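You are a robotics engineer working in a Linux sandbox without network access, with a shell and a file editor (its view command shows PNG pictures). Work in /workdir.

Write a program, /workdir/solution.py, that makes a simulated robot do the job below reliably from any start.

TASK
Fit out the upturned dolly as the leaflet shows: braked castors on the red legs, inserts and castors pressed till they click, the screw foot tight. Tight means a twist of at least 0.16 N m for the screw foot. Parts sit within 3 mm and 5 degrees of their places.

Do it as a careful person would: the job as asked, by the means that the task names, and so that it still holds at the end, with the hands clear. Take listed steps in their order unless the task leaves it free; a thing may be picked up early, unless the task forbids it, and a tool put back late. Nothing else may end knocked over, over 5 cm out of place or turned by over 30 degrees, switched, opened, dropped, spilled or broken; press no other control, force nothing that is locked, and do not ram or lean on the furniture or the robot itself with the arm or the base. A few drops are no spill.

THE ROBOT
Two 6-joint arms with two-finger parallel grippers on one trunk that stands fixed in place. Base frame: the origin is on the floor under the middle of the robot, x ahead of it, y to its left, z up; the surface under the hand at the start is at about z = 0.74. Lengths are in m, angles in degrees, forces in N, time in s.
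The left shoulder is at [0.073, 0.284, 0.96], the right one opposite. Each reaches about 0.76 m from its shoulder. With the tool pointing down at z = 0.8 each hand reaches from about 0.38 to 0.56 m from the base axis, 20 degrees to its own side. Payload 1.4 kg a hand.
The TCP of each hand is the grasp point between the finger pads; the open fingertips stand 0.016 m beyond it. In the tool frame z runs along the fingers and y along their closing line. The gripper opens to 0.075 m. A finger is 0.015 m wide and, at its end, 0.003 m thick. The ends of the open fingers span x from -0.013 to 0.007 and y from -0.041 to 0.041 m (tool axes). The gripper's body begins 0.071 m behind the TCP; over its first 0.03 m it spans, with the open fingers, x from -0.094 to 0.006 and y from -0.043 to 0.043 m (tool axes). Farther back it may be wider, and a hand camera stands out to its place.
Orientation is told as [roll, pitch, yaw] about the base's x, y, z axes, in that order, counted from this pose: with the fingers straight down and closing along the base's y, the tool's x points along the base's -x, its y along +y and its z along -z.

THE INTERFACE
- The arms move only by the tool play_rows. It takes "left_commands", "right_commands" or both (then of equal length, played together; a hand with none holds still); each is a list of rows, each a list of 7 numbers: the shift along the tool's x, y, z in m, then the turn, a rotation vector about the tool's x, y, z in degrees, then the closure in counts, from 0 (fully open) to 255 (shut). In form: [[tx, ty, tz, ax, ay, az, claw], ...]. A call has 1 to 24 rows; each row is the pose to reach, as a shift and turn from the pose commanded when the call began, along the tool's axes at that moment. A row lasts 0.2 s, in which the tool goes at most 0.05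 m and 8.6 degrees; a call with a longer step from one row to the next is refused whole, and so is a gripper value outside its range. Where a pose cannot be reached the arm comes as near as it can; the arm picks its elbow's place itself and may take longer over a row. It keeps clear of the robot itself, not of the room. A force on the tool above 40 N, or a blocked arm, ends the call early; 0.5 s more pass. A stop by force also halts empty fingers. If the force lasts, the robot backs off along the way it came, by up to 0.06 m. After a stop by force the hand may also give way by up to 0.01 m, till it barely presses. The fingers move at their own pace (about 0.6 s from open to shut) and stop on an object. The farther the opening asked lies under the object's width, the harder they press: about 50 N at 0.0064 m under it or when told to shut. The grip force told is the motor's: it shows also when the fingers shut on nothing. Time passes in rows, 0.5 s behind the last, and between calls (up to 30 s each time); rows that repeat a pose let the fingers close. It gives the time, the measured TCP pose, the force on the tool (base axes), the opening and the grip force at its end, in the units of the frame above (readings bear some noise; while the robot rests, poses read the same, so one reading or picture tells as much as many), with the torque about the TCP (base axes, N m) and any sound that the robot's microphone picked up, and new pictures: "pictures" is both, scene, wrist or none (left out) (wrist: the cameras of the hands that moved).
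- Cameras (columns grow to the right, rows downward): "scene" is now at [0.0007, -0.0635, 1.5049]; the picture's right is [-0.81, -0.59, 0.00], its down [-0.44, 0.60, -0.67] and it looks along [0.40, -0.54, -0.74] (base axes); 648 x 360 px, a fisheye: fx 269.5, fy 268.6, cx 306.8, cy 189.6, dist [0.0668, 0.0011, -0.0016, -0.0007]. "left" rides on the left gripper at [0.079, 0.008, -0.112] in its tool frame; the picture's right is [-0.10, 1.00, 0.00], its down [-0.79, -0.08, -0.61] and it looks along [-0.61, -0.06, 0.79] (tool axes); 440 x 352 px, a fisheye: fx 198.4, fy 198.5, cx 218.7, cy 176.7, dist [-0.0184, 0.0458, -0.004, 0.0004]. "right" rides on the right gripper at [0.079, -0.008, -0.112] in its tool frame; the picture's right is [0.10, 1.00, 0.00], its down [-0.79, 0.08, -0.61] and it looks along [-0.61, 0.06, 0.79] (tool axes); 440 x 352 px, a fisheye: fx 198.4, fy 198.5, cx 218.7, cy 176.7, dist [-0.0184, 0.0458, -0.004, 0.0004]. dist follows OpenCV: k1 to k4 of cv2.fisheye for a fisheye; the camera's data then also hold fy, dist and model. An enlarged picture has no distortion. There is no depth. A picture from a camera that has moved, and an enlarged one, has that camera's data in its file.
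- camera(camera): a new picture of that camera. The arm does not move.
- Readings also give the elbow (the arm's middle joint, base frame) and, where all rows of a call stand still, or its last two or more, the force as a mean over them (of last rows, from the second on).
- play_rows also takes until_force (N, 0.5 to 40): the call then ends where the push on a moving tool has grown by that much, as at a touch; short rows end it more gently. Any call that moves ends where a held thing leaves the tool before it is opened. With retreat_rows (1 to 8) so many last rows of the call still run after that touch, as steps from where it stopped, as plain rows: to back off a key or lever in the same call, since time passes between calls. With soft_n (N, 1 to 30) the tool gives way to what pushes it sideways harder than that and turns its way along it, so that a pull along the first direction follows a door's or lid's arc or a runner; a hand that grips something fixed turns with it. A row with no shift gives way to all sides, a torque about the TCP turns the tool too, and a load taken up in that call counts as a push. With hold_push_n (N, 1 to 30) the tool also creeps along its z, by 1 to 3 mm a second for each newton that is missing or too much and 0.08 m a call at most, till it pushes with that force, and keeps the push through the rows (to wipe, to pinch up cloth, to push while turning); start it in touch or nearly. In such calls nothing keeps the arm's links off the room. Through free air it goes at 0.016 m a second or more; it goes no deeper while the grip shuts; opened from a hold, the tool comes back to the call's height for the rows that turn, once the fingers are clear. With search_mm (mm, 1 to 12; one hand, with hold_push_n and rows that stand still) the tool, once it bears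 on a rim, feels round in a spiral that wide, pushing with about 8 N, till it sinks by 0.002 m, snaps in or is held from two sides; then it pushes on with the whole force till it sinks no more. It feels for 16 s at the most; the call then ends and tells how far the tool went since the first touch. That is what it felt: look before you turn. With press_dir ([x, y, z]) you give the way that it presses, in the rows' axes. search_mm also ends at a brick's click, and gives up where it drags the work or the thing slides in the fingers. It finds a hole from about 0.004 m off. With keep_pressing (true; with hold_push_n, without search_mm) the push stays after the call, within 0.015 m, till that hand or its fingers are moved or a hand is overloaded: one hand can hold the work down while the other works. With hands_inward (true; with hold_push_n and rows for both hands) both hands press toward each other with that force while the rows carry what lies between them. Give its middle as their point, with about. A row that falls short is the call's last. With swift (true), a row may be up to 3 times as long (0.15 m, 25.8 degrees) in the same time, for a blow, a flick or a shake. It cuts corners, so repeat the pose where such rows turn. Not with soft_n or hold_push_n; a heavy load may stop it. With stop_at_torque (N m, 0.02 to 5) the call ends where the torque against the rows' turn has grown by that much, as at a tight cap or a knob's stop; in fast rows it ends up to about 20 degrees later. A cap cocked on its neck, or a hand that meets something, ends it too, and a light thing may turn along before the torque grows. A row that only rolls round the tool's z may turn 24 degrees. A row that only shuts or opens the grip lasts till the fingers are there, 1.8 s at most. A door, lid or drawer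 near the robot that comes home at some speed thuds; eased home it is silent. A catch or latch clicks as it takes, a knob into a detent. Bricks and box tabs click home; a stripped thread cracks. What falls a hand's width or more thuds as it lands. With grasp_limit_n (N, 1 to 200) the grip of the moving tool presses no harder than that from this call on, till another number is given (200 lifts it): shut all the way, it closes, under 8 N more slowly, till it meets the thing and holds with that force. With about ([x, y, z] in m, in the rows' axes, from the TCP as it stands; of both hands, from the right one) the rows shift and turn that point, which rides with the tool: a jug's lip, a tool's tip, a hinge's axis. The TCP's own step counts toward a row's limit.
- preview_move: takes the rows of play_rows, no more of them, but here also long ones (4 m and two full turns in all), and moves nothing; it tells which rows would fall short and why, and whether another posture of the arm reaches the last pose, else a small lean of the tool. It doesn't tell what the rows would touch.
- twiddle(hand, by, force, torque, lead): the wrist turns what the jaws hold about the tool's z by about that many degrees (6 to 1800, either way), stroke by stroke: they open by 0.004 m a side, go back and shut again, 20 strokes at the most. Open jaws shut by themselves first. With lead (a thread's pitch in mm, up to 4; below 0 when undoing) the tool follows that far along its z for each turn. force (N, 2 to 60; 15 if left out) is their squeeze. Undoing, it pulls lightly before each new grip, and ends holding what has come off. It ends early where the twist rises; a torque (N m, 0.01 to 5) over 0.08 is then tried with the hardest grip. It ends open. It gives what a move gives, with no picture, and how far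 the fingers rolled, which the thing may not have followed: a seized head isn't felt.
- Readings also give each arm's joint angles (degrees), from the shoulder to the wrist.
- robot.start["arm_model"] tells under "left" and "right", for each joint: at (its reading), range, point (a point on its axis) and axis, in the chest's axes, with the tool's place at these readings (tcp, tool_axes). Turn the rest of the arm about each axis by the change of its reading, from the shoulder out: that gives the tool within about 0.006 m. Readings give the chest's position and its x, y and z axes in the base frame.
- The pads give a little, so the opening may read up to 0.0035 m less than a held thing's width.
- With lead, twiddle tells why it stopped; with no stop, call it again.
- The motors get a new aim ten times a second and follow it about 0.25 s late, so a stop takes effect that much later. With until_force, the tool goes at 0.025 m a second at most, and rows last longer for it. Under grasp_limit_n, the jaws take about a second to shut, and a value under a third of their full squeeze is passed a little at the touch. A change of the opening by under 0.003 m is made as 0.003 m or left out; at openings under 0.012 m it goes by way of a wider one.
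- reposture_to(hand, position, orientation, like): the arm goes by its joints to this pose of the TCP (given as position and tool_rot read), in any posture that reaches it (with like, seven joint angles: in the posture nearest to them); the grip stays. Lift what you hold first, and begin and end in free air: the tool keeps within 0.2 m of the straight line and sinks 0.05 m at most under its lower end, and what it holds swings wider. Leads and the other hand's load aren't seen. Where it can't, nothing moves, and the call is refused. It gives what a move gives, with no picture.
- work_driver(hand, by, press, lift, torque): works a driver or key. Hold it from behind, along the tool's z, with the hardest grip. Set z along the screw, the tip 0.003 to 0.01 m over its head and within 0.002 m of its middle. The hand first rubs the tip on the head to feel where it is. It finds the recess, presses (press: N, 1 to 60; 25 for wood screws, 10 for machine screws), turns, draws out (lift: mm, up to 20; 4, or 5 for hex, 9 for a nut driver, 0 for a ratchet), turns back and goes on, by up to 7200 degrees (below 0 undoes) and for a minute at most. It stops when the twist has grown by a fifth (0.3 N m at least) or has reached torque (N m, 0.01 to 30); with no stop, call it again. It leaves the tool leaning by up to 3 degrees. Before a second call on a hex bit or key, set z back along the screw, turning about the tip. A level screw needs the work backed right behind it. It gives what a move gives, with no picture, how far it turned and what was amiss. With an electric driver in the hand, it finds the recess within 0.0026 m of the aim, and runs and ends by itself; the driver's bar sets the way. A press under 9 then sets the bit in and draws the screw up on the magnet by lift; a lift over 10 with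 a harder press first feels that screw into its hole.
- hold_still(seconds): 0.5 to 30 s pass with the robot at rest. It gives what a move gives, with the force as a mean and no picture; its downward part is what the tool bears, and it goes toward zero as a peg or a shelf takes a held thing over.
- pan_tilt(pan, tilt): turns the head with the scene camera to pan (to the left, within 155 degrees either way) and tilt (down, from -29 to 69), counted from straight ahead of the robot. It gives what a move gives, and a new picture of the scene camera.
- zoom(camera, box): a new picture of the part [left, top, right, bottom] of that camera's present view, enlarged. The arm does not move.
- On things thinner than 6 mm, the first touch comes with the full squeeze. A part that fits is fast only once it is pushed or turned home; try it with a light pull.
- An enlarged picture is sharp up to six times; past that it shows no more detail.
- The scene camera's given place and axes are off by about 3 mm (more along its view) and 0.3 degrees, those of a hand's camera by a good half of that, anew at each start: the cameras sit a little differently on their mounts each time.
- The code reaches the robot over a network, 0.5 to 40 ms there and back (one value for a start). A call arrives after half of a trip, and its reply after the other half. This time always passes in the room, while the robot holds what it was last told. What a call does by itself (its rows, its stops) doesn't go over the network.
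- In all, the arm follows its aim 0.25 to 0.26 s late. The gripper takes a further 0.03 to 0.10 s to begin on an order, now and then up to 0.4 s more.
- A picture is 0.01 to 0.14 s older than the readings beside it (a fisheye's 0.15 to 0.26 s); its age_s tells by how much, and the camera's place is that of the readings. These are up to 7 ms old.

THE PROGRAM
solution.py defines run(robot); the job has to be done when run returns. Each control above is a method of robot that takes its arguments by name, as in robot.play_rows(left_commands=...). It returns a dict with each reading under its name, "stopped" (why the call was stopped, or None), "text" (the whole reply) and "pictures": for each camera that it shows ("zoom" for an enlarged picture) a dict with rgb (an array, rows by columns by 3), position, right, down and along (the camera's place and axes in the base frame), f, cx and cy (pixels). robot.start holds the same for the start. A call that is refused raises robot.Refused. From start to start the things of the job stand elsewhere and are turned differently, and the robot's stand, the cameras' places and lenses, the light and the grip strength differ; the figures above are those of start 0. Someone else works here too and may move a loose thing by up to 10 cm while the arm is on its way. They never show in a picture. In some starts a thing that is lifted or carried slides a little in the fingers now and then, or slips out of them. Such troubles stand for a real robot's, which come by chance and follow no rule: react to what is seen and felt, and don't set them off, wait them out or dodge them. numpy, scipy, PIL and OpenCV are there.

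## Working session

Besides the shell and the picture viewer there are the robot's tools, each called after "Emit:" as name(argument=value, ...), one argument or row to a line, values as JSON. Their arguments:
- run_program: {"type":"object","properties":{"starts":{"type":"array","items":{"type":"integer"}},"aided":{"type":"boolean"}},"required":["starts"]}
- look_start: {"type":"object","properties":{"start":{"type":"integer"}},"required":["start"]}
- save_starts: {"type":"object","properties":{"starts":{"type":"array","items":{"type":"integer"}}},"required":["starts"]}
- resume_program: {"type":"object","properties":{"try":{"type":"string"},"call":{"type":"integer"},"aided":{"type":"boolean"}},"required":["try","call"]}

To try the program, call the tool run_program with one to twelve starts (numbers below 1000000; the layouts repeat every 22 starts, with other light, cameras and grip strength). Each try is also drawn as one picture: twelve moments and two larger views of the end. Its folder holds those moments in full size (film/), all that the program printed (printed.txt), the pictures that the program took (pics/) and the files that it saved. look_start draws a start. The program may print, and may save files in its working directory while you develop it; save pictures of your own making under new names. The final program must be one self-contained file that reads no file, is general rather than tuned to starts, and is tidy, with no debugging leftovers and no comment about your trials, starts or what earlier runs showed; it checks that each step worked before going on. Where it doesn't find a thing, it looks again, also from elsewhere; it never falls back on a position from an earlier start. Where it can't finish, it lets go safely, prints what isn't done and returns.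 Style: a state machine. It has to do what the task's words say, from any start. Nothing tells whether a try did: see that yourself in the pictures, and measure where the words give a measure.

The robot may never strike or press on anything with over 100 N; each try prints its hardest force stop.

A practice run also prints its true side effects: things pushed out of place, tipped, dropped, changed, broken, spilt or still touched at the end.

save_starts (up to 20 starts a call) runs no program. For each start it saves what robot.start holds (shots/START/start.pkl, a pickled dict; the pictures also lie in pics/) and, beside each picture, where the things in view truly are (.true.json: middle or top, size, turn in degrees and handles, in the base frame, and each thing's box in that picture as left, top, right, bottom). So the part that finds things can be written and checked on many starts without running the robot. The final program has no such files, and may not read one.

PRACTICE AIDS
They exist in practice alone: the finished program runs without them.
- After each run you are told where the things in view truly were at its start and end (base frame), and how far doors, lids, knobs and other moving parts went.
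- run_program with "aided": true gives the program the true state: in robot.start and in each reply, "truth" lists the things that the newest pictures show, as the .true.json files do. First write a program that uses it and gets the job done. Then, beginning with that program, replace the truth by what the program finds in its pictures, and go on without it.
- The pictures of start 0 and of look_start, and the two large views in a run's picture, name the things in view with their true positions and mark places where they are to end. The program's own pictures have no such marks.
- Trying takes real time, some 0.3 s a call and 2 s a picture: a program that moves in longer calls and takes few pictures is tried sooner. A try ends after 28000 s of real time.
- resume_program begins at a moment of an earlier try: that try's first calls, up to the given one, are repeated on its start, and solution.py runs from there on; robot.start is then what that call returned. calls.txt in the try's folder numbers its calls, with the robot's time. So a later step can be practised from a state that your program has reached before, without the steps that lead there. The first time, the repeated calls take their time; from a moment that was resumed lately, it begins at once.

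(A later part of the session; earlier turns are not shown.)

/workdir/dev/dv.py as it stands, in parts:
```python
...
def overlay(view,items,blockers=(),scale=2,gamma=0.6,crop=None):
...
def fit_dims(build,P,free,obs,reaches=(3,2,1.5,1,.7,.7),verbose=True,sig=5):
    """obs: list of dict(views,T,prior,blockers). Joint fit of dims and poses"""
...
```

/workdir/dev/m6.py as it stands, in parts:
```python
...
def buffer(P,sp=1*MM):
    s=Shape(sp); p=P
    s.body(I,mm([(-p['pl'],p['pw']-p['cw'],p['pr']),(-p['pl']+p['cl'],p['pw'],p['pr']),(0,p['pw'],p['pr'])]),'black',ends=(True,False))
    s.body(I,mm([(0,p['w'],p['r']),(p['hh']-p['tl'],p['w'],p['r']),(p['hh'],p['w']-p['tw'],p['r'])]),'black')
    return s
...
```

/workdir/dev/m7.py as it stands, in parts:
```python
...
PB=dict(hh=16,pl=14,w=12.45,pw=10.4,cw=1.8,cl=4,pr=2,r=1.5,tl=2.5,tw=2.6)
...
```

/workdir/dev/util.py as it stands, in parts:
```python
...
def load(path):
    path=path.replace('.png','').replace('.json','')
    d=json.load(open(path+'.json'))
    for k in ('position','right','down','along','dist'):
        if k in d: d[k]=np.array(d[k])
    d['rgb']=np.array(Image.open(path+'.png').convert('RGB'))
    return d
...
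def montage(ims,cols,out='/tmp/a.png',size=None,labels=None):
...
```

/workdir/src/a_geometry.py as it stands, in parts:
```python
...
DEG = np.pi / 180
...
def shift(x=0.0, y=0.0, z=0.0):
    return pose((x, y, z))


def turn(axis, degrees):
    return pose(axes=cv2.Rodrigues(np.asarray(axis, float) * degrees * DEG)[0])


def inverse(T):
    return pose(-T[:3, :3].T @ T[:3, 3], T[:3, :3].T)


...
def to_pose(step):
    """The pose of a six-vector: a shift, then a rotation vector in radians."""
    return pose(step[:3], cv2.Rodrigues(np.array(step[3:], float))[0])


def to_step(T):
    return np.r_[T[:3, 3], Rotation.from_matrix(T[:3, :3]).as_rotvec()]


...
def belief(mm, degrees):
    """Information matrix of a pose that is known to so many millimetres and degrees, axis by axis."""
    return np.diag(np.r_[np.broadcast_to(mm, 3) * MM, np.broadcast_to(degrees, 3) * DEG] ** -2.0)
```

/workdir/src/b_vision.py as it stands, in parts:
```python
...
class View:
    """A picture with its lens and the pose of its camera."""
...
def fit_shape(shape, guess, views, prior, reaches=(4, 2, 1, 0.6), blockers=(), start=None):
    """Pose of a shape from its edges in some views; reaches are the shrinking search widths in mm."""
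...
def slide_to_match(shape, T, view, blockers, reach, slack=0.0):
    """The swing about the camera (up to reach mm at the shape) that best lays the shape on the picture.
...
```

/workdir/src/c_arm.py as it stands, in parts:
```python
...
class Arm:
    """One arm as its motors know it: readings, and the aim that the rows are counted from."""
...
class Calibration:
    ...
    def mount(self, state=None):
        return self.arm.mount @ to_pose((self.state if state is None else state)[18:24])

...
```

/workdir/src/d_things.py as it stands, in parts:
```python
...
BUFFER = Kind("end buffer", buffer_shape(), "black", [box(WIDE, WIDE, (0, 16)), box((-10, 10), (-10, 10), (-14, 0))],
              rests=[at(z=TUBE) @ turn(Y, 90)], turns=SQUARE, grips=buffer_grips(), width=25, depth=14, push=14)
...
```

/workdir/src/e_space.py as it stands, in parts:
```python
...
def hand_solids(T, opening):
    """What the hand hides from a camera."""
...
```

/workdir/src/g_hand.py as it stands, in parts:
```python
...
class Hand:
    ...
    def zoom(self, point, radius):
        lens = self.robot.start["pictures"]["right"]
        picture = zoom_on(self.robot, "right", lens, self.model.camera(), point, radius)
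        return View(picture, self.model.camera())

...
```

View /tmp/a.png

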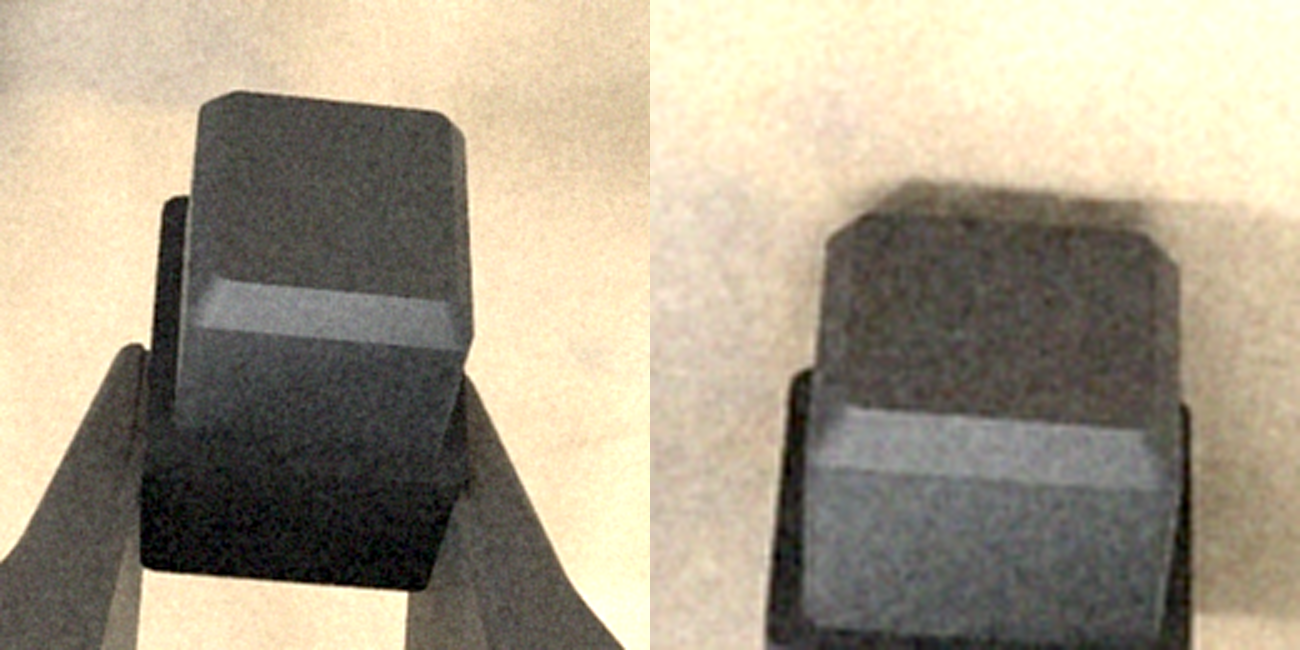

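```bash
cd /workdir/dev; cat > n11.py <<'E'
from m7 import *
U=np.r_[[1e3]*3,[1/DEG]*3]
class Rb: start=pickle.load(open('/workdir/shots/1/start.pkl','rb'))
A=Arm(Rb,'right'); M=A.mount@to_pose(np.array([.77,-.92,.86,.06,-.06,.08])/U)
z=sorted(glob.glob('../runs/019_start1/pics/*zoom.png')); p=load(z[10]); v=View(p,M)
h=inverse(BUFFER.grips[4]); bl=hand_solids(I,.0211)
for rs in ((3,2,1,.6,.5),(4,3,3,2,2,1.5,1,1,.6,.5)):
  for pr in (belief(2,3),belief([2,.3,2],[.5,3,.5])):
    f=fit_shape(BUFFER.shape,h,[v],pr,rs,bl); print(f.found,round(f.share,2),round(f.error,2),to_step(inverse(h)@f.T)*U)
O=[dict(views=[v],T=f.T,T0=h,prior=belief([1.5,.2,1.5],[.4,3,.4]),blockers=bl)]
T=shift(.301,-.751,.7525)@turn(Z,83)@turn(Y,-90)@shift(z=-.001)
O2=obs('buffer',T,belief(1,[.5,.2,.2]))
for o in O2: o['T']=slide_to_match(BUFFER.shape,T,o['views'][0],o['blockers'],8)[1]
P=fit_dims(buffer,PB,'pw cw cl pr r tl tw pl hh'.split(),O+O2,(2,1.5,1,.7,.5,.5),sig=1)
print(to_step(inverse(h)@O[0]['T'])*U,O[0]['fit'].share)
montage([overlay(v,[(buffer(P),O[0]['T'])],bl,scale=2.4,gamma=.5,crop=(100,110,360,370))]+[overlay(o['views'][0],[(buffer(P),o['T'])],o['blockers'],scale=2.4,gamma=.5,crop=(90,110,350,370)) for o in O2[1:2]],2)
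E
rm -f /tmp/a.png; python n11.py
```

```text
82 0.68 0.11 [-0.5861 -0.0368 -0.3787  0.0881 -1.5125 -0.1786]
80 0.67 0.1 [-0.5433 -0.0278 -0.3348  0.0358 -1.6505 -0.0536]
80 0.66 0.1 [-0.5875 -0.0396 -0.382   0.1012 -1.4916 -0.1839]
81 0.68 0.1 [-0.5247 -0.0222 -0.3137  0.0344 -1.7047 -0.0556]
2 share 0.84 pw=10.56 cw=1.99 cl=4.82 pr=2.08 r=1.57 tl=2.61 tw=2.84 pl=14.23 hh=16.38
1.5 share 0.88 pw=10.62 cw=1.97 cl=5.20 pr=2.46 r=1.65 tl=2.61 tw=2.83 pl=14.20 hh=16.36
1 share 0.88 pw=10.62 cw=1.94 cl=5.13 pr=2.47 r=1.63 tl=2.59 tw=2.79 pl=14.17 hh=16.32
0.7 share 0.89 pw=10.59 cw=1.91 cl=4.91 pr=2.40 r=1.67 tl=2.58 tw=2.80 pl=14.13 hh=16.30
0.5 share 0.90 pw=10.57 cw=1.84 cl=4.69 pr=2.36 r=1.72 tl=2.61 tw=2.84 pl=14.10 hh=16.30
0.5 share 0.89 pw=10.54 cw=1.81 cl=4.48 pr=2.28 r=1.74 tl=2.62 tw=2.86 pl=14.09 hh=16.30
sd pw=0.09 cw=0.15 cl=0.62 pr=0.36 r=0.17 tl=0.21 tw=0.26 pl=0.11 hh=0.16
[-0.1126  0.0419  0.2064 -0.0091 -0.9803 -0.021 ] 0.6974789915966386
```

View /tmp/a.png

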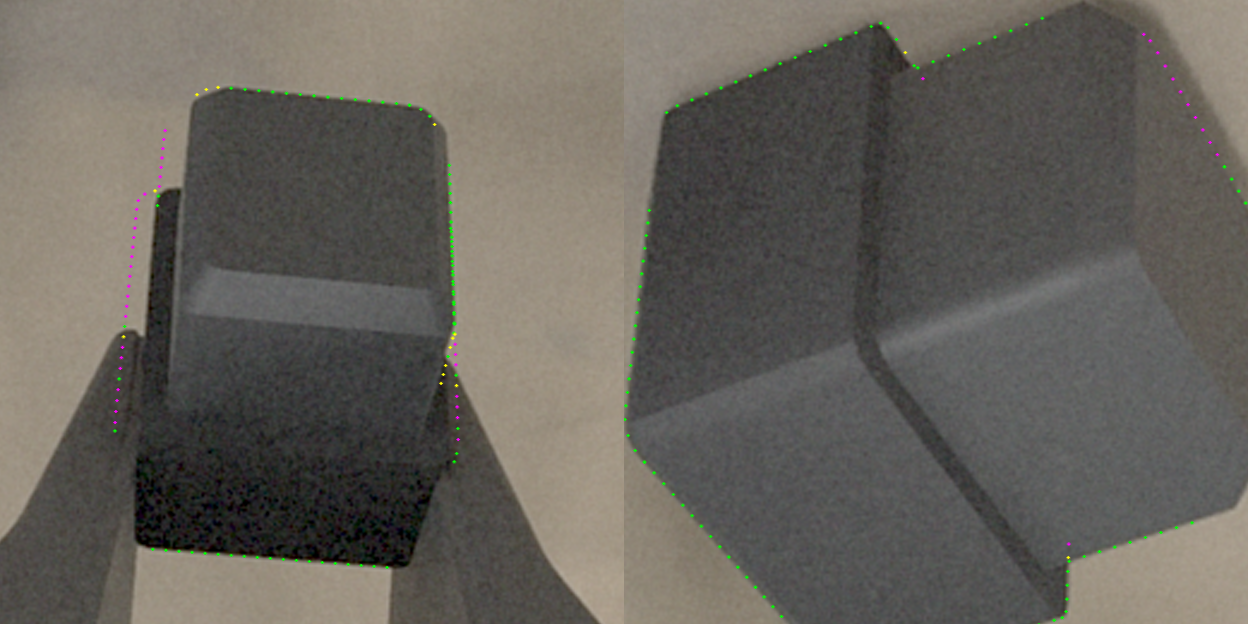

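```bash
cd /workdir; ls; wc -l src/* dev/*.py | tail -60; cat src/a_geometry.py src/b_vision.py
```

```text
__pycache__
dev
pics
runs
shots
solution.py
src
start0
    87 src/a_geometry.py
   342 src/b_vision.py
   190 src/c_arm.py
   217 src/d_things.py
    56 src/e_space.py
   106 src/f_find.py
   144 src/g_hand.py
     5 dev/chk.py
    57 dev/dv.py
    18 dev/e1.py
    40 dev/e2.py
    15 dev/g1.py
    45 dev/h1.py
    53 dev/h2.py
    13 dev/k1.py
    21 dev/k2.py
     7 dev/k3.py
    25 dev/lay.py
    31 dev/lib0.py
    67 dev/lib1.py
    28 dev/m1.py
    35 dev/m2.py
    33 dev/m3.py
    40 dev/m4.py
     8 dev/m5.py
    37 dev/m6.py
    18 dev/m7.py
    26 dev/m8.py
    33 dev/m9.py
    14 dev/n1.py
    14 dev/n10.py
    16 dev/n11.py
    18 dev/n2.py
    19 dev/n3.py
    19 dev/n4.py
    10 dev/n5.py
    21 dev/n6.py
    29 dev/n7.py
    17 dev/n8.py
     9 dev/n9.py
    24 dev/t1.py
    30 dev/t10.py
    24 dev/t11.py
    37 dev/t2.py
    44 dev/t3.py
    19 dev/t4.py
    17 dev/t5.py
    22 dev/t6.py
    25 dev/t7.py
    25 dev/t8.py
    17 dev/t9.py
    56 dev/util.py
    18 dev/z1.py
  2341 total
import copy
import functools
import itertools

import cv2
import numpy as np
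from scipy.ndimage import maximum_filter, maximum_filter1d
from scipy.spatial import ConvexHull
from scipy.spatial.transform import Rotation

MM = 0.001
DEG = np.pi / 180
X, Y, Z = np.eye(3)
TABLE = 0.74


# ---------------------------------------------------------------- rigid poses (4 x 4 matrices)

def pose(position=(0, 0, 0), axes=None):
    T = np.eye(4)
    T[:3, 3] = position
    if axes is not None:
        T[:3, :3] = axes
    return T


def shift(x=0.0, y=0.0, z=0.0):
    return pose((x, y, z))


def turn(axis, degrees):
    return pose(axes=cv2.Rodrigues(np.asarray(axis, float) * degrees * DEG)[0])


def inverse(T):
    return pose(-T[:3, :3].T @ T[:3, 3], T[:3, :3].T)


def carry(T, points):
    return np.asarray(points) @ T[:3, :3].T + T[:3, 3]


def to_pose(step):
    """The pose of a six-vector: a shift, then a rotation vector in radians."""
    return pose(step[:3], cv2.Rodrigues(np.array(step[3:], float))[0])


def to_step(T):
    return np.r_[T[:3, 3], Rotation.from_matrix(T[:3, :3]).as_rotvec()]


def adjoint(T):
    """Turns a small step in T's frame into the same motion as a step in the outer frame."""
    axes = T[:3, :3]
    return np.block([[axes, np.cross(T[:3, 3], axes.T).T], [np.zeros((3, 3)), axes]])


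def apart(A, B):
    """Distance (m) and angle (degrees) between two poses."""
    step = to_step(inverse(A) @ B)
    return np.linalg.norm(step[:3]), np.linalg.norm(step[3:]) / DEG


def heading(T):
    return np.arctan2(T[1, 0], T[0, 0]) / DEG


def wrap(angle, period=360.0):
    return (angle + period / 2) % period - period / 2


def unit(v):
    return v / np.maximum(np.linalg.norm(v, axis=-1, keepdims=True), 1e-12)


def dot(a, b):
    return np.einsum("...i,...i->...", a, b)


def squared(axes):
    u, _, v = np.linalg.svd(axes)
    return u @ v


def belief(mm, degrees):
    """Information matrix of a pose that is known to so many millimetres and degrees, axis by axis."""
    return np.diag(np.r_[np.broadcast_to(mm, 3) * MM, np.broadcast_to(degrees, 3) * DEG] ** -2.0)


# ---------------------------------------------------------------- pictures and the fitting of shapes

FISHEYE_SHIFT = 0.33    # pixels by which a fisheye picture lies off its enlargements


def camera_pose(picture):
    return pose(picture["position"], squared(np.column_stack([picture[k] for k in ("right", "down", "along")])))


class View:
    """A picture with its lens and the pose of its camera."""

    def __init__(self, picture, camera=None):
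        self.rgb = np.ascontiguousarray(picture["rgb"])
        self.focal = np.array([picture["f"], picture.get("fy", picture["f"])], float)
        self.centre = np.array([picture["cx"], picture["cy"]], float)
        self.bend = np.array(picture["dist"], float) if picture.get("dist") is not None else None
        if self.bend is not None:
            self.centre -= FISHEYE_SHIFT
        self.camera = camera_pose(picture) if camera is None else camera
        self.size = np.array(self.rgb.shape[1::-1])
        self.levels = {}

    def taken_from(self, camera):
        other = copy.copy(self)
        other.camera = camera
        return other

    def _stretch(self, angle):
        a, k = angle * angle, self.bend
        return 1 + a * (k[0] + a * (k[1] + a * (k[2] + a * k[3])))

    def pixels(self, points):
        local = (points - self.camera[:3, 3]) @ self.camera[:3, :3]
        if self.bend is None:
            scale = 1 / np.maximum(local[..., 2], 1e-4)
        else:
            radius = np.maximum(np.hypot(local[..., 0], local[..., 1]), 1e-9)
            angle = np.arctan2(radius, local[..., 2])
            scale = angle * self._stretch(np.minimum(angle, 1.4)) / radius
        return self.centre + self.focal * local[..., :2] * scale[..., None]

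    def rays(self, pixels):
        flat = (np.asarray(pixels, float) - self.centre) / self.focal
        radius = np.maximum(np.linalg.norm(flat, axis=-1, keepdims=True), 1e-9)
        angle = np.arctan(radius)
        if self.bend is not None:
            for _ in range(8):
                angle = radius / self._stretch(angle)
        return np.concatenate([flat / radius * np.sin(angle), np.cos(angle)], -1) @ self.camera[:3, :3].T

    def at_height(self, pixels, z):
        rays, eye = self.rays(pixels), self.camera[:3, 3]
        return eye + rays * (z - eye[2]) / np.minimum(rays[..., 2:], -1e-3)

    def shows(self, pixels, border=3):
        inside = np.all((pixels >= border) & (pixels <= self.size - 1 - border), axis=-1)
        if self.bend is not None:
            inside &= np.linalg.norm((pixels - self.centre) / self.focal, axis=-1) < 1.1
        return inside

    def sample(self, pixels, blur):
        """Colours between the pixels of the smoothed picture."""
        if blur not in self.levels:
            self.levels[blur] = cv2.GaussianBlur(self.rgb.astype(np.float32), (0, 0), blur)
        pixels = pixels.astype(np.float32)
        return cv2.remap(self.levels[blur], pixels[..., 0], pixels[..., 1], cv2.INTER_LINEAR,
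                         borderMode=cv2.BORDER_REPLICATE)


# How the logarithms of red, green and blue differ from their surroundings; last, the worth of any difference.
TINTS = {"blue": (-0.5, 0.0, 0.5, 0), "red": (0.55, -0.55, 0.0, 0), "yellow": (0.2, 0.25, -0.45, 0),
         "black": (-0.3, -0.2, -0.1, 0), "white": (-0.3, 0.2, 0.9, 0), "grey": (-0.6, 0.0, 0.6, 0.25),
         "light": (0.2, 0.2, 0.2, 0), "wood": (1.5, -0.6, -1.1, 0), "steel": (0, 0, 0, 0.4), None: (0, 0, 0, 0)}


class Solid:
    """A convex body, less an optional convex hole."""

    def __init__(self, corners, tint=None, hole=None, grow=0.0):
        self.corners, self.tint, self.hole, self.grow = np.asarray(corners, float), tint, hole, grow
        self.planes = np.unique(ConvexHull(self.corners).equations.round(6), axis=0)

    def moved(self, T, grow=None):
        other = Solid.__new__(Solid)
        other.corners, other.tint = carry(T, self.corners), self.tint
        other.planes, other.grow = self.planes @ inverse(T), self.grow if grow is None else grow
        other.hole = self.hole and self.hole.moved(T)
        return other

    def span(self, eye, rays):
        """Where rays enter and leave, in units of the rays."""
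        slope = rays @ self.planes[:, :3].T
        slope[np.abs(slope) < 1e-12] = 1e-12
        t = -(self.planes[:, :3] @ eye + self.planes[:, 3] - self.grow) / slope
        return np.where(slope < 0, t, -np.inf).max(1), np.where(slope > 0, t, np.inf).min(1)

    def first_hit(self, eye, rays):
        enter, leave = self.span(eye, rays)
        if self.hole is not None:
            start, end = self.hole.span(eye, rays)
            enter = np.where((start <= enter) & (enter < end), end, enter)
        return np.where((enter < leave) & (enter > 0), enter, np.inf)

    def distance(self, points):
        """A lower bound of the points' distance, negative inside."""
        return (points @ self.planes[:, :3].T + self.planes[:, 3]).max(-1)


def section(half, radius, spacing):
    """Points, outward normals and tangents round a rectangle with rounded corners."""
    core = np.broadcast_to(half, 2) - radius
    points, normals = [], []
    for k, sign in enumerate(((1, 1), (-1, 1), (-1, -1), (1, -1))):
        corner = core * sign
        count = int(round(radius * np.pi / 2 / spacing))
        for angle in (k + (np.arange(count) + 0.5) / max(count, 1)) * np.pi / 2:
            normals.append((np.cos(angle), np.sin(angle)))
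            points.append(corner + radius * np.array(normals[-1]))
        normal = np.array([np.cos((k + 1) * np.pi / 2), np.sin((k + 1) * np.pi / 2)])
        along = np.array([-normal[1], normal[0]])
        length = 2 * core[k % 2]
        count = int(round(length / spacing))
        for s in (np.arange(count) + 0.5) / max(count, 1):
            normals.append(normal)
            points.append(corner + radius * normal + along * length * s)
    points, normals = (np.pad(np.array(a), ((0, 0), (0, 1))) for a in (points, normals))
    return points, normals, np.cross(Z, normals)


def prism(rings):
    """Corners of a body with the given (z, half width, corner radius) sections."""
    corners = []
    for z, half, radius in rings:
        count = 4 if radius > 4 * MM else 1
        for k, sign in enumerate(((1, 1), (-1, 1), (-1, -1), (1, -1))):
            for angle in (k + np.arange(count + 1) / count) * np.pi / 2:
                corner = (np.broadcast_to(half, 2) - radius) * sign
                corners.append((corner[0] + radius * np.cos(angle), corner[1] + radius * np.sin(angle), z))
    return np.array(corners)


class Shape:
    """A rigid thing as the camera sees it: convex solids, and points along its edges.

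    An edge point has a tangent, the normals of the two faces that meet there, a rounding radius, the tint
    of its outline, and the tint of its first face against the second where both are seen."""

    def __init__(self, spacing=2 * MM):
        self.spacing, self.solids, self.rows, self.tints = spacing, [], [], []

    def edge(self, T, points, tangents, first, second, radius, tint, crease=None):
        n = len(points)
        vectors = [np.broadcast_to(v, (n, 3)) @ T[:3, :3].T for v in (tangents, first, second)]
        keys = [np.broadcast_to(TINTS[name], (n, 4)) for name in (tint, crease)]
        self.rows.append(np.column_stack([carry(T, points), *vectors, *keys, np.full(n, radius)]))
        self.tints += [tint] * n

    def line(self, T, a, b, first, second, radius, tint, crease=None):
        a, b = np.asarray(a, float), np.asarray(b, float)
        count = max(1, int(round(np.linalg.norm(b - a) / self.spacing)))
        points = a + (b - a) * (np.arange(count)[:, None] + 0.5) / count
        self.edge(T, points, unit(b - a), first, second, radius, tint, crease)

    def body(self, T, profile, tint, ends=(True, True), soft=0.0, hole=None, creases=None):
        """A convex body along z through (z, half width, corner radius) sections, its rims rounded by soft.

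        creases gives a tint for the sections whose rim shows against the body itself."""
        self.solids.append(Solid(prism(profile), tint, hole and Solid(prism(hole)), -0.35 * MM).moved(T))
        slopes = [unit(np.array([b[0] - a[0], np.mean(a[1]) - np.mean(b[1])]))
                  for a, b in zip(profile, profile[1:])]
        slopes = [np.array([0.0, -1.0])] + slopes + [np.array([0.0, 1.0])]
        for k, (z, half, radius) in enumerate(profile):
            last = k == len(profile) - 1
            if (k == 0 and not ends[0]) or (last and not ends[1]):
                continue
            points, normals, tangents = section(half, radius, self.spacing)
            lower, upper = (normals * s[0] + Z * s[1] for s in slopes[k:k + 2])
            core = points + Z * z - soft * (lower + upper) / (1 + dot(lower, upper))[:, None]
            self.edge(T, core, tangents, upper, lower, soft, tint, (creases or {}).get(k))
        for (z0, half, radius), (z1, other, _) in zip(profile, profile[1:]):
            if np.allclose(half, other):
                for sx, sy in itertools.product((-1, 1), repeat=2):
                    x, y = (np.broadcast_to(half, 2) - radius) * (sx, sy)
                    self.line(T, (x, y, z0), (x, y, z1), sx * X, sy * Y, radius, tint)
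        return self

    def plate(self, T, corners, thickness, tint):
        """A flat convex polygon (corners anticlockwise in x and y) from z = 0 to its thickness."""
        corners = np.pad(np.asarray(corners, float), ((0, 0), (0, 1)))
        self.solids.append(Solid(np.r_[corners, corners + Z * thickness], None, None, -0.2 * MM).moved(T))
        for a, b in zip(corners, np.roll(corners, -1, 0)):
            for z, face in ((0.0, -Z), (thickness, Z)):
                self.line(T, a + Z * z, b + Z * z, face, unit(np.cross(b - a, Z)), 0.0, tint)
        return self

    def mouth(self, T, half, radius, tint, crease, flare=0.0):
        """The rim of a hole that opens toward z; flare is the slope of the face round it."""
        points, normals, tangents = section(half, radius, self.spacing)
        self.edge(T, points, tangents, unit(Z - flare * normals), -normals, 0.0, tint, crease)
        return self

    def outline(self, T, view, blockers):
        """The edge points that a view shows of the shape at pose T, in the shape's frame.

        Gives the points, their pixels, the directions across the edges in the picture and the tints."""
        if len(self.rows) > 1:
            self.rows = [np.vstack(self.rows)]
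        rows = self.rows[0]
        back = inverse(T)
        eye = carry(back, view.camera[:3, 3])
        core, tangent, first, second = (rows[:, k:k + 3] for k in (0, 3, 6, 9))
        radius = rows[:, 20:]
        sight = eye - core
        facing = dot(first, sight) > radius[:, 0], dot(second, sight) > radius[:, 0]
        creased = facing[0] & facing[1] & rows[:, 16:20].any(1)
        across = sight - tangent * dot(sight, tangent)[:, None]
        lean = radius / np.maximum(np.linalg.norm(across, axis=1, keepdims=True), 1e-6)
        out = unit(np.cross(tangent, sight))
        out *= np.sign(dot(out, np.where(creased[:, None], second - first, first + second)))[:, None]
        normal = np.where(creased[:, None], unit(first + second),
                          out * np.sqrt(np.maximum(1 - lean ** 2, 0)) + unit(across) * lean)
        points = core + radius * normal
        pixels = view.pixels(carry(T, points))
        steep = np.abs(dot(tangent, unit(sight))) < 0.97
        keep = np.flatnonzero(((facing[0] != facing[1]) | creased) & steep & view.shows(pixels))
        points, pixels, out, tangent, creased = (a[keep] for a in (points, pixels, out, tangent, creased))
        tints = np.array(self.tints, object)[keep]
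        keys = np.where(creased[:, None], rows[keep, 16:20], rows[keep, 12:16])
        seen = np.ones(len(keep), bool)
        rays, beside = points - eye, points + out * 0.8 * MM - eye
        for solid in self.solids + [s.moved(back) for s in blockers]:
            seen &= solid.first_hit(eye, rays) > 0.997
            if solid.tint is not None:
                alike = np.flatnonzero((tints == solid.tint) & ~creased & seen)
                seen[alike] = np.isinf(solid.first_hit(eye, beside[alike]))
        points, pixels, out, tangent, keys = (a[seen] for a in (points, pixels, out, tangent, keys))
        along = unit(view.pixels(carry(T, points + tangent * 1e-4)) - pixels)
        normals = along[:, ::-1] * (1, -1)
        normals *= np.sign(dot(normals, view.pixels(carry(T, points + out * 1e-4)) - pixels))[:, None]
        return points, pixels, normals, keys


def edge_profiles(view, pixels, normals, keys, reach):
    """Contrast of the expected tint across each edge point, within reach pixels."""
    stride = 0.5 if reach <= 5 else 1.0 if reach <= 14 else 2.0
    blur = 0.6 if reach <= 5 else stride
    pad = 3 if stride < 1 else 2
    count = int(np.ceil(reach / stride))
    offsets = np.arange(-count - pad, count + pad + 1) * stride
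    grid = pixels[:, None] + offsets[:, None] * normals[:, None]
    side = 1.5 * (normals[:, ::-1] * (1, -1))[:, None]
    colours = sum(view.sample(grid + k * side, blur) for k in (-1, 0, 1)) / 3
    tone = np.log(colours + 6.0)
    change = tone[:, :-2 * pad] - tone[:, 2 * pad:]
    contrast = dot(change, keys[:, None, :3]) + keys[:, 3:] * np.linalg.norm(change, axis=-1)
    return offsets[pad:-pad], np.where(view.shows(grid[:, pad:-pad], 1), contrast, 0.0), colours


def find_edges(view, pixels, normals, keys, reach):
    """Offset in pixels and strength (0 to 1) of the likeliest edge near each point."""
    offsets, contrast, colours = edge_profiles(view, pixels, normals, keys, reach)
    peak = np.zeros(contrast.shape, bool)
    peak[:, 1:-1] = (contrast[:, 1:-1] >= contrast[:, :-2]) & (contrast[:, 1:-1] > contrast[:, 2:])
    strength = np.clip((contrast - 0.04) / 0.16, 0, 1) * peak
    best = np.argmax(strength * (contrast + 0.1) * np.exp(-0.7 * (offsets / reach) ** 2), axis=1)
    rows = np.arange(len(best))
    pad = (colours.shape[1] - len(offsets)) // 2
    window = colours[rows[:, None], best[:, None] + np.arange(2 * pad + 1)]
    fall = np.maximum(-np.diff(dot(window, (window[:, 0] - window[:, -1])[:, None]), axis=1), 0) ** 2 + 1e-9
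    middle = fall @ (np.arange(2 * pad) - pad + 0.5) / fall.sum(1)
    return offsets[best] + middle * (offsets[1] - offsets[0]), strength[rows, best]


class Fit:
    """The outcome of a fit: pose, its information matrix, and how much of the outline was found."""

    def __init__(self, T, information, found, expected, error):
        self.T, self.information, self.found, self.error = T, information, found, error
        self.share = found / max(expected, 1)

    def good(self, share=0.55, found=25):
        return self.share >= share and self.found >= found


def edge_system(shape, T, view, blockers, reach):
    """Edge offsets in pixels, their strengths and their derivatives by a step of the shape."""
    points, pixels, normals, keys = shape.outline(T, view, blockers)
    if len(points) == 0:
        return np.zeros(0), np.zeros(0), np.zeros((0, 6)), np.zeros(0)
    world = carry(T, points)
    slope = np.column_stack([dot(view.pixels(world + 1e-5 * T[:3, k]) - pixels, normals) / 1e-5
                             for k in range(3)])
    scale = np.linalg.norm(slope, axis=1) * MM
    offsets, strength = find_edges(view, pixels, normals, keys, max(2.5, reach * np.median(scale)))
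    return offsets, strength, np.column_stack([slope, np.cross(points, slope)]), scale


def fit_shape(shape, guess, views, prior, reaches=(4, 2, 1, 0.6), blockers=(), start=None):
    """Pose of a shape from its edges in some views; reaches are the shrinking search widths in mm."""
    T = guess if start is None else start
    for reach in reaches:
        parts = [edge_system(shape, T, view, blockers, reach) for view in views]
        offsets, strength, slopes, scale = (np.concatenate(a) for a in zip(*parts))
        noise = np.hypot(0.3, 0.12 * scale)
        width = np.maximum(0.4 * reach * scale, 2.0 * noise)
        pull = to_step(inverse(T) @ guess)
        step = np.zeros(6)
        for k in range(6):
            misses = offsets - slopes @ step
            weights = strength / (1 + (misses / width / (2 if k == 0 else 1)) ** 2) ** 2 / (8 * noise ** 2)
            information = slopes.T @ (slopes * weights[:, None])
            step = np.linalg.solve(information + prior, slopes.T @ (weights * offsets) + prior @ pull)
        T = T @ to_pose(step)
    misses = np.abs(offsets - slopes @ step)
    hits = (strength > 0.3) & (misses < np.maximum(1.0, 0.4 * scale))
    error = float(np.sqrt(np.mean((misses / scale)[hits] ** 2))) if hits.any() else np.inf
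    return Fit(T, information, int(hits.sum()), len(hits), error)


def slide_to_match(shape, T, view, blockers, reach, slack=0.0):
    """The swing about the camera (up to reach mm at the shape) that best lays the shape on the picture.

    Gives how well it then matches, with edges counted up to slack mm away, and the swung pose."""
    points, pixels, normals, keys = shape.outline(T, view, blockers)
    if len(points) < 10:
        return 0.0, T
    middle, eye = pixels.mean(0), view.camera[:3, 3]
    scale = MM / np.linalg.norm(np.diff(view.rays([middle, middle + 0.707]), axis=0))
    scale /= np.linalg.norm(carry(T, points.mean(0)) - eye)
    reach *= scale
    offsets, contrast, _ = edge_profiles(view, pixels, normals, keys, 1.42 * reach)
    stride = offsets[1] - offsets[0]
    strength = maximum_filter1d(np.clip(contrast / 0.3, 0, 1), 1 + 2 * int(slack * scale / stride), axis=1)
    line = np.linspace(-reach, reach, min(2 * int(reach / stride) + 1, 41))
    moves = np.stack(np.meshgrid(line, line), -1).reshape(-1, 2)
    index = np.clip(np.rint((normals @ moves.T - offsets[0]) / stride).astype(int), 0, len(offsets) - 1)
    score = np.take_along_axis(strength, index, 1).sum(0) * (1 - 0.05 * dot(moves, moves) / reach ** 2)
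    a, b = view.rays([middle, middle + moves[score.argmax()]])
    return score.max() / (len(points) + 10), pose(eye) @ to_pose(np.r_[0, 0, 0, np.cross(a, b)]) @ pose(-eye) @ T
```

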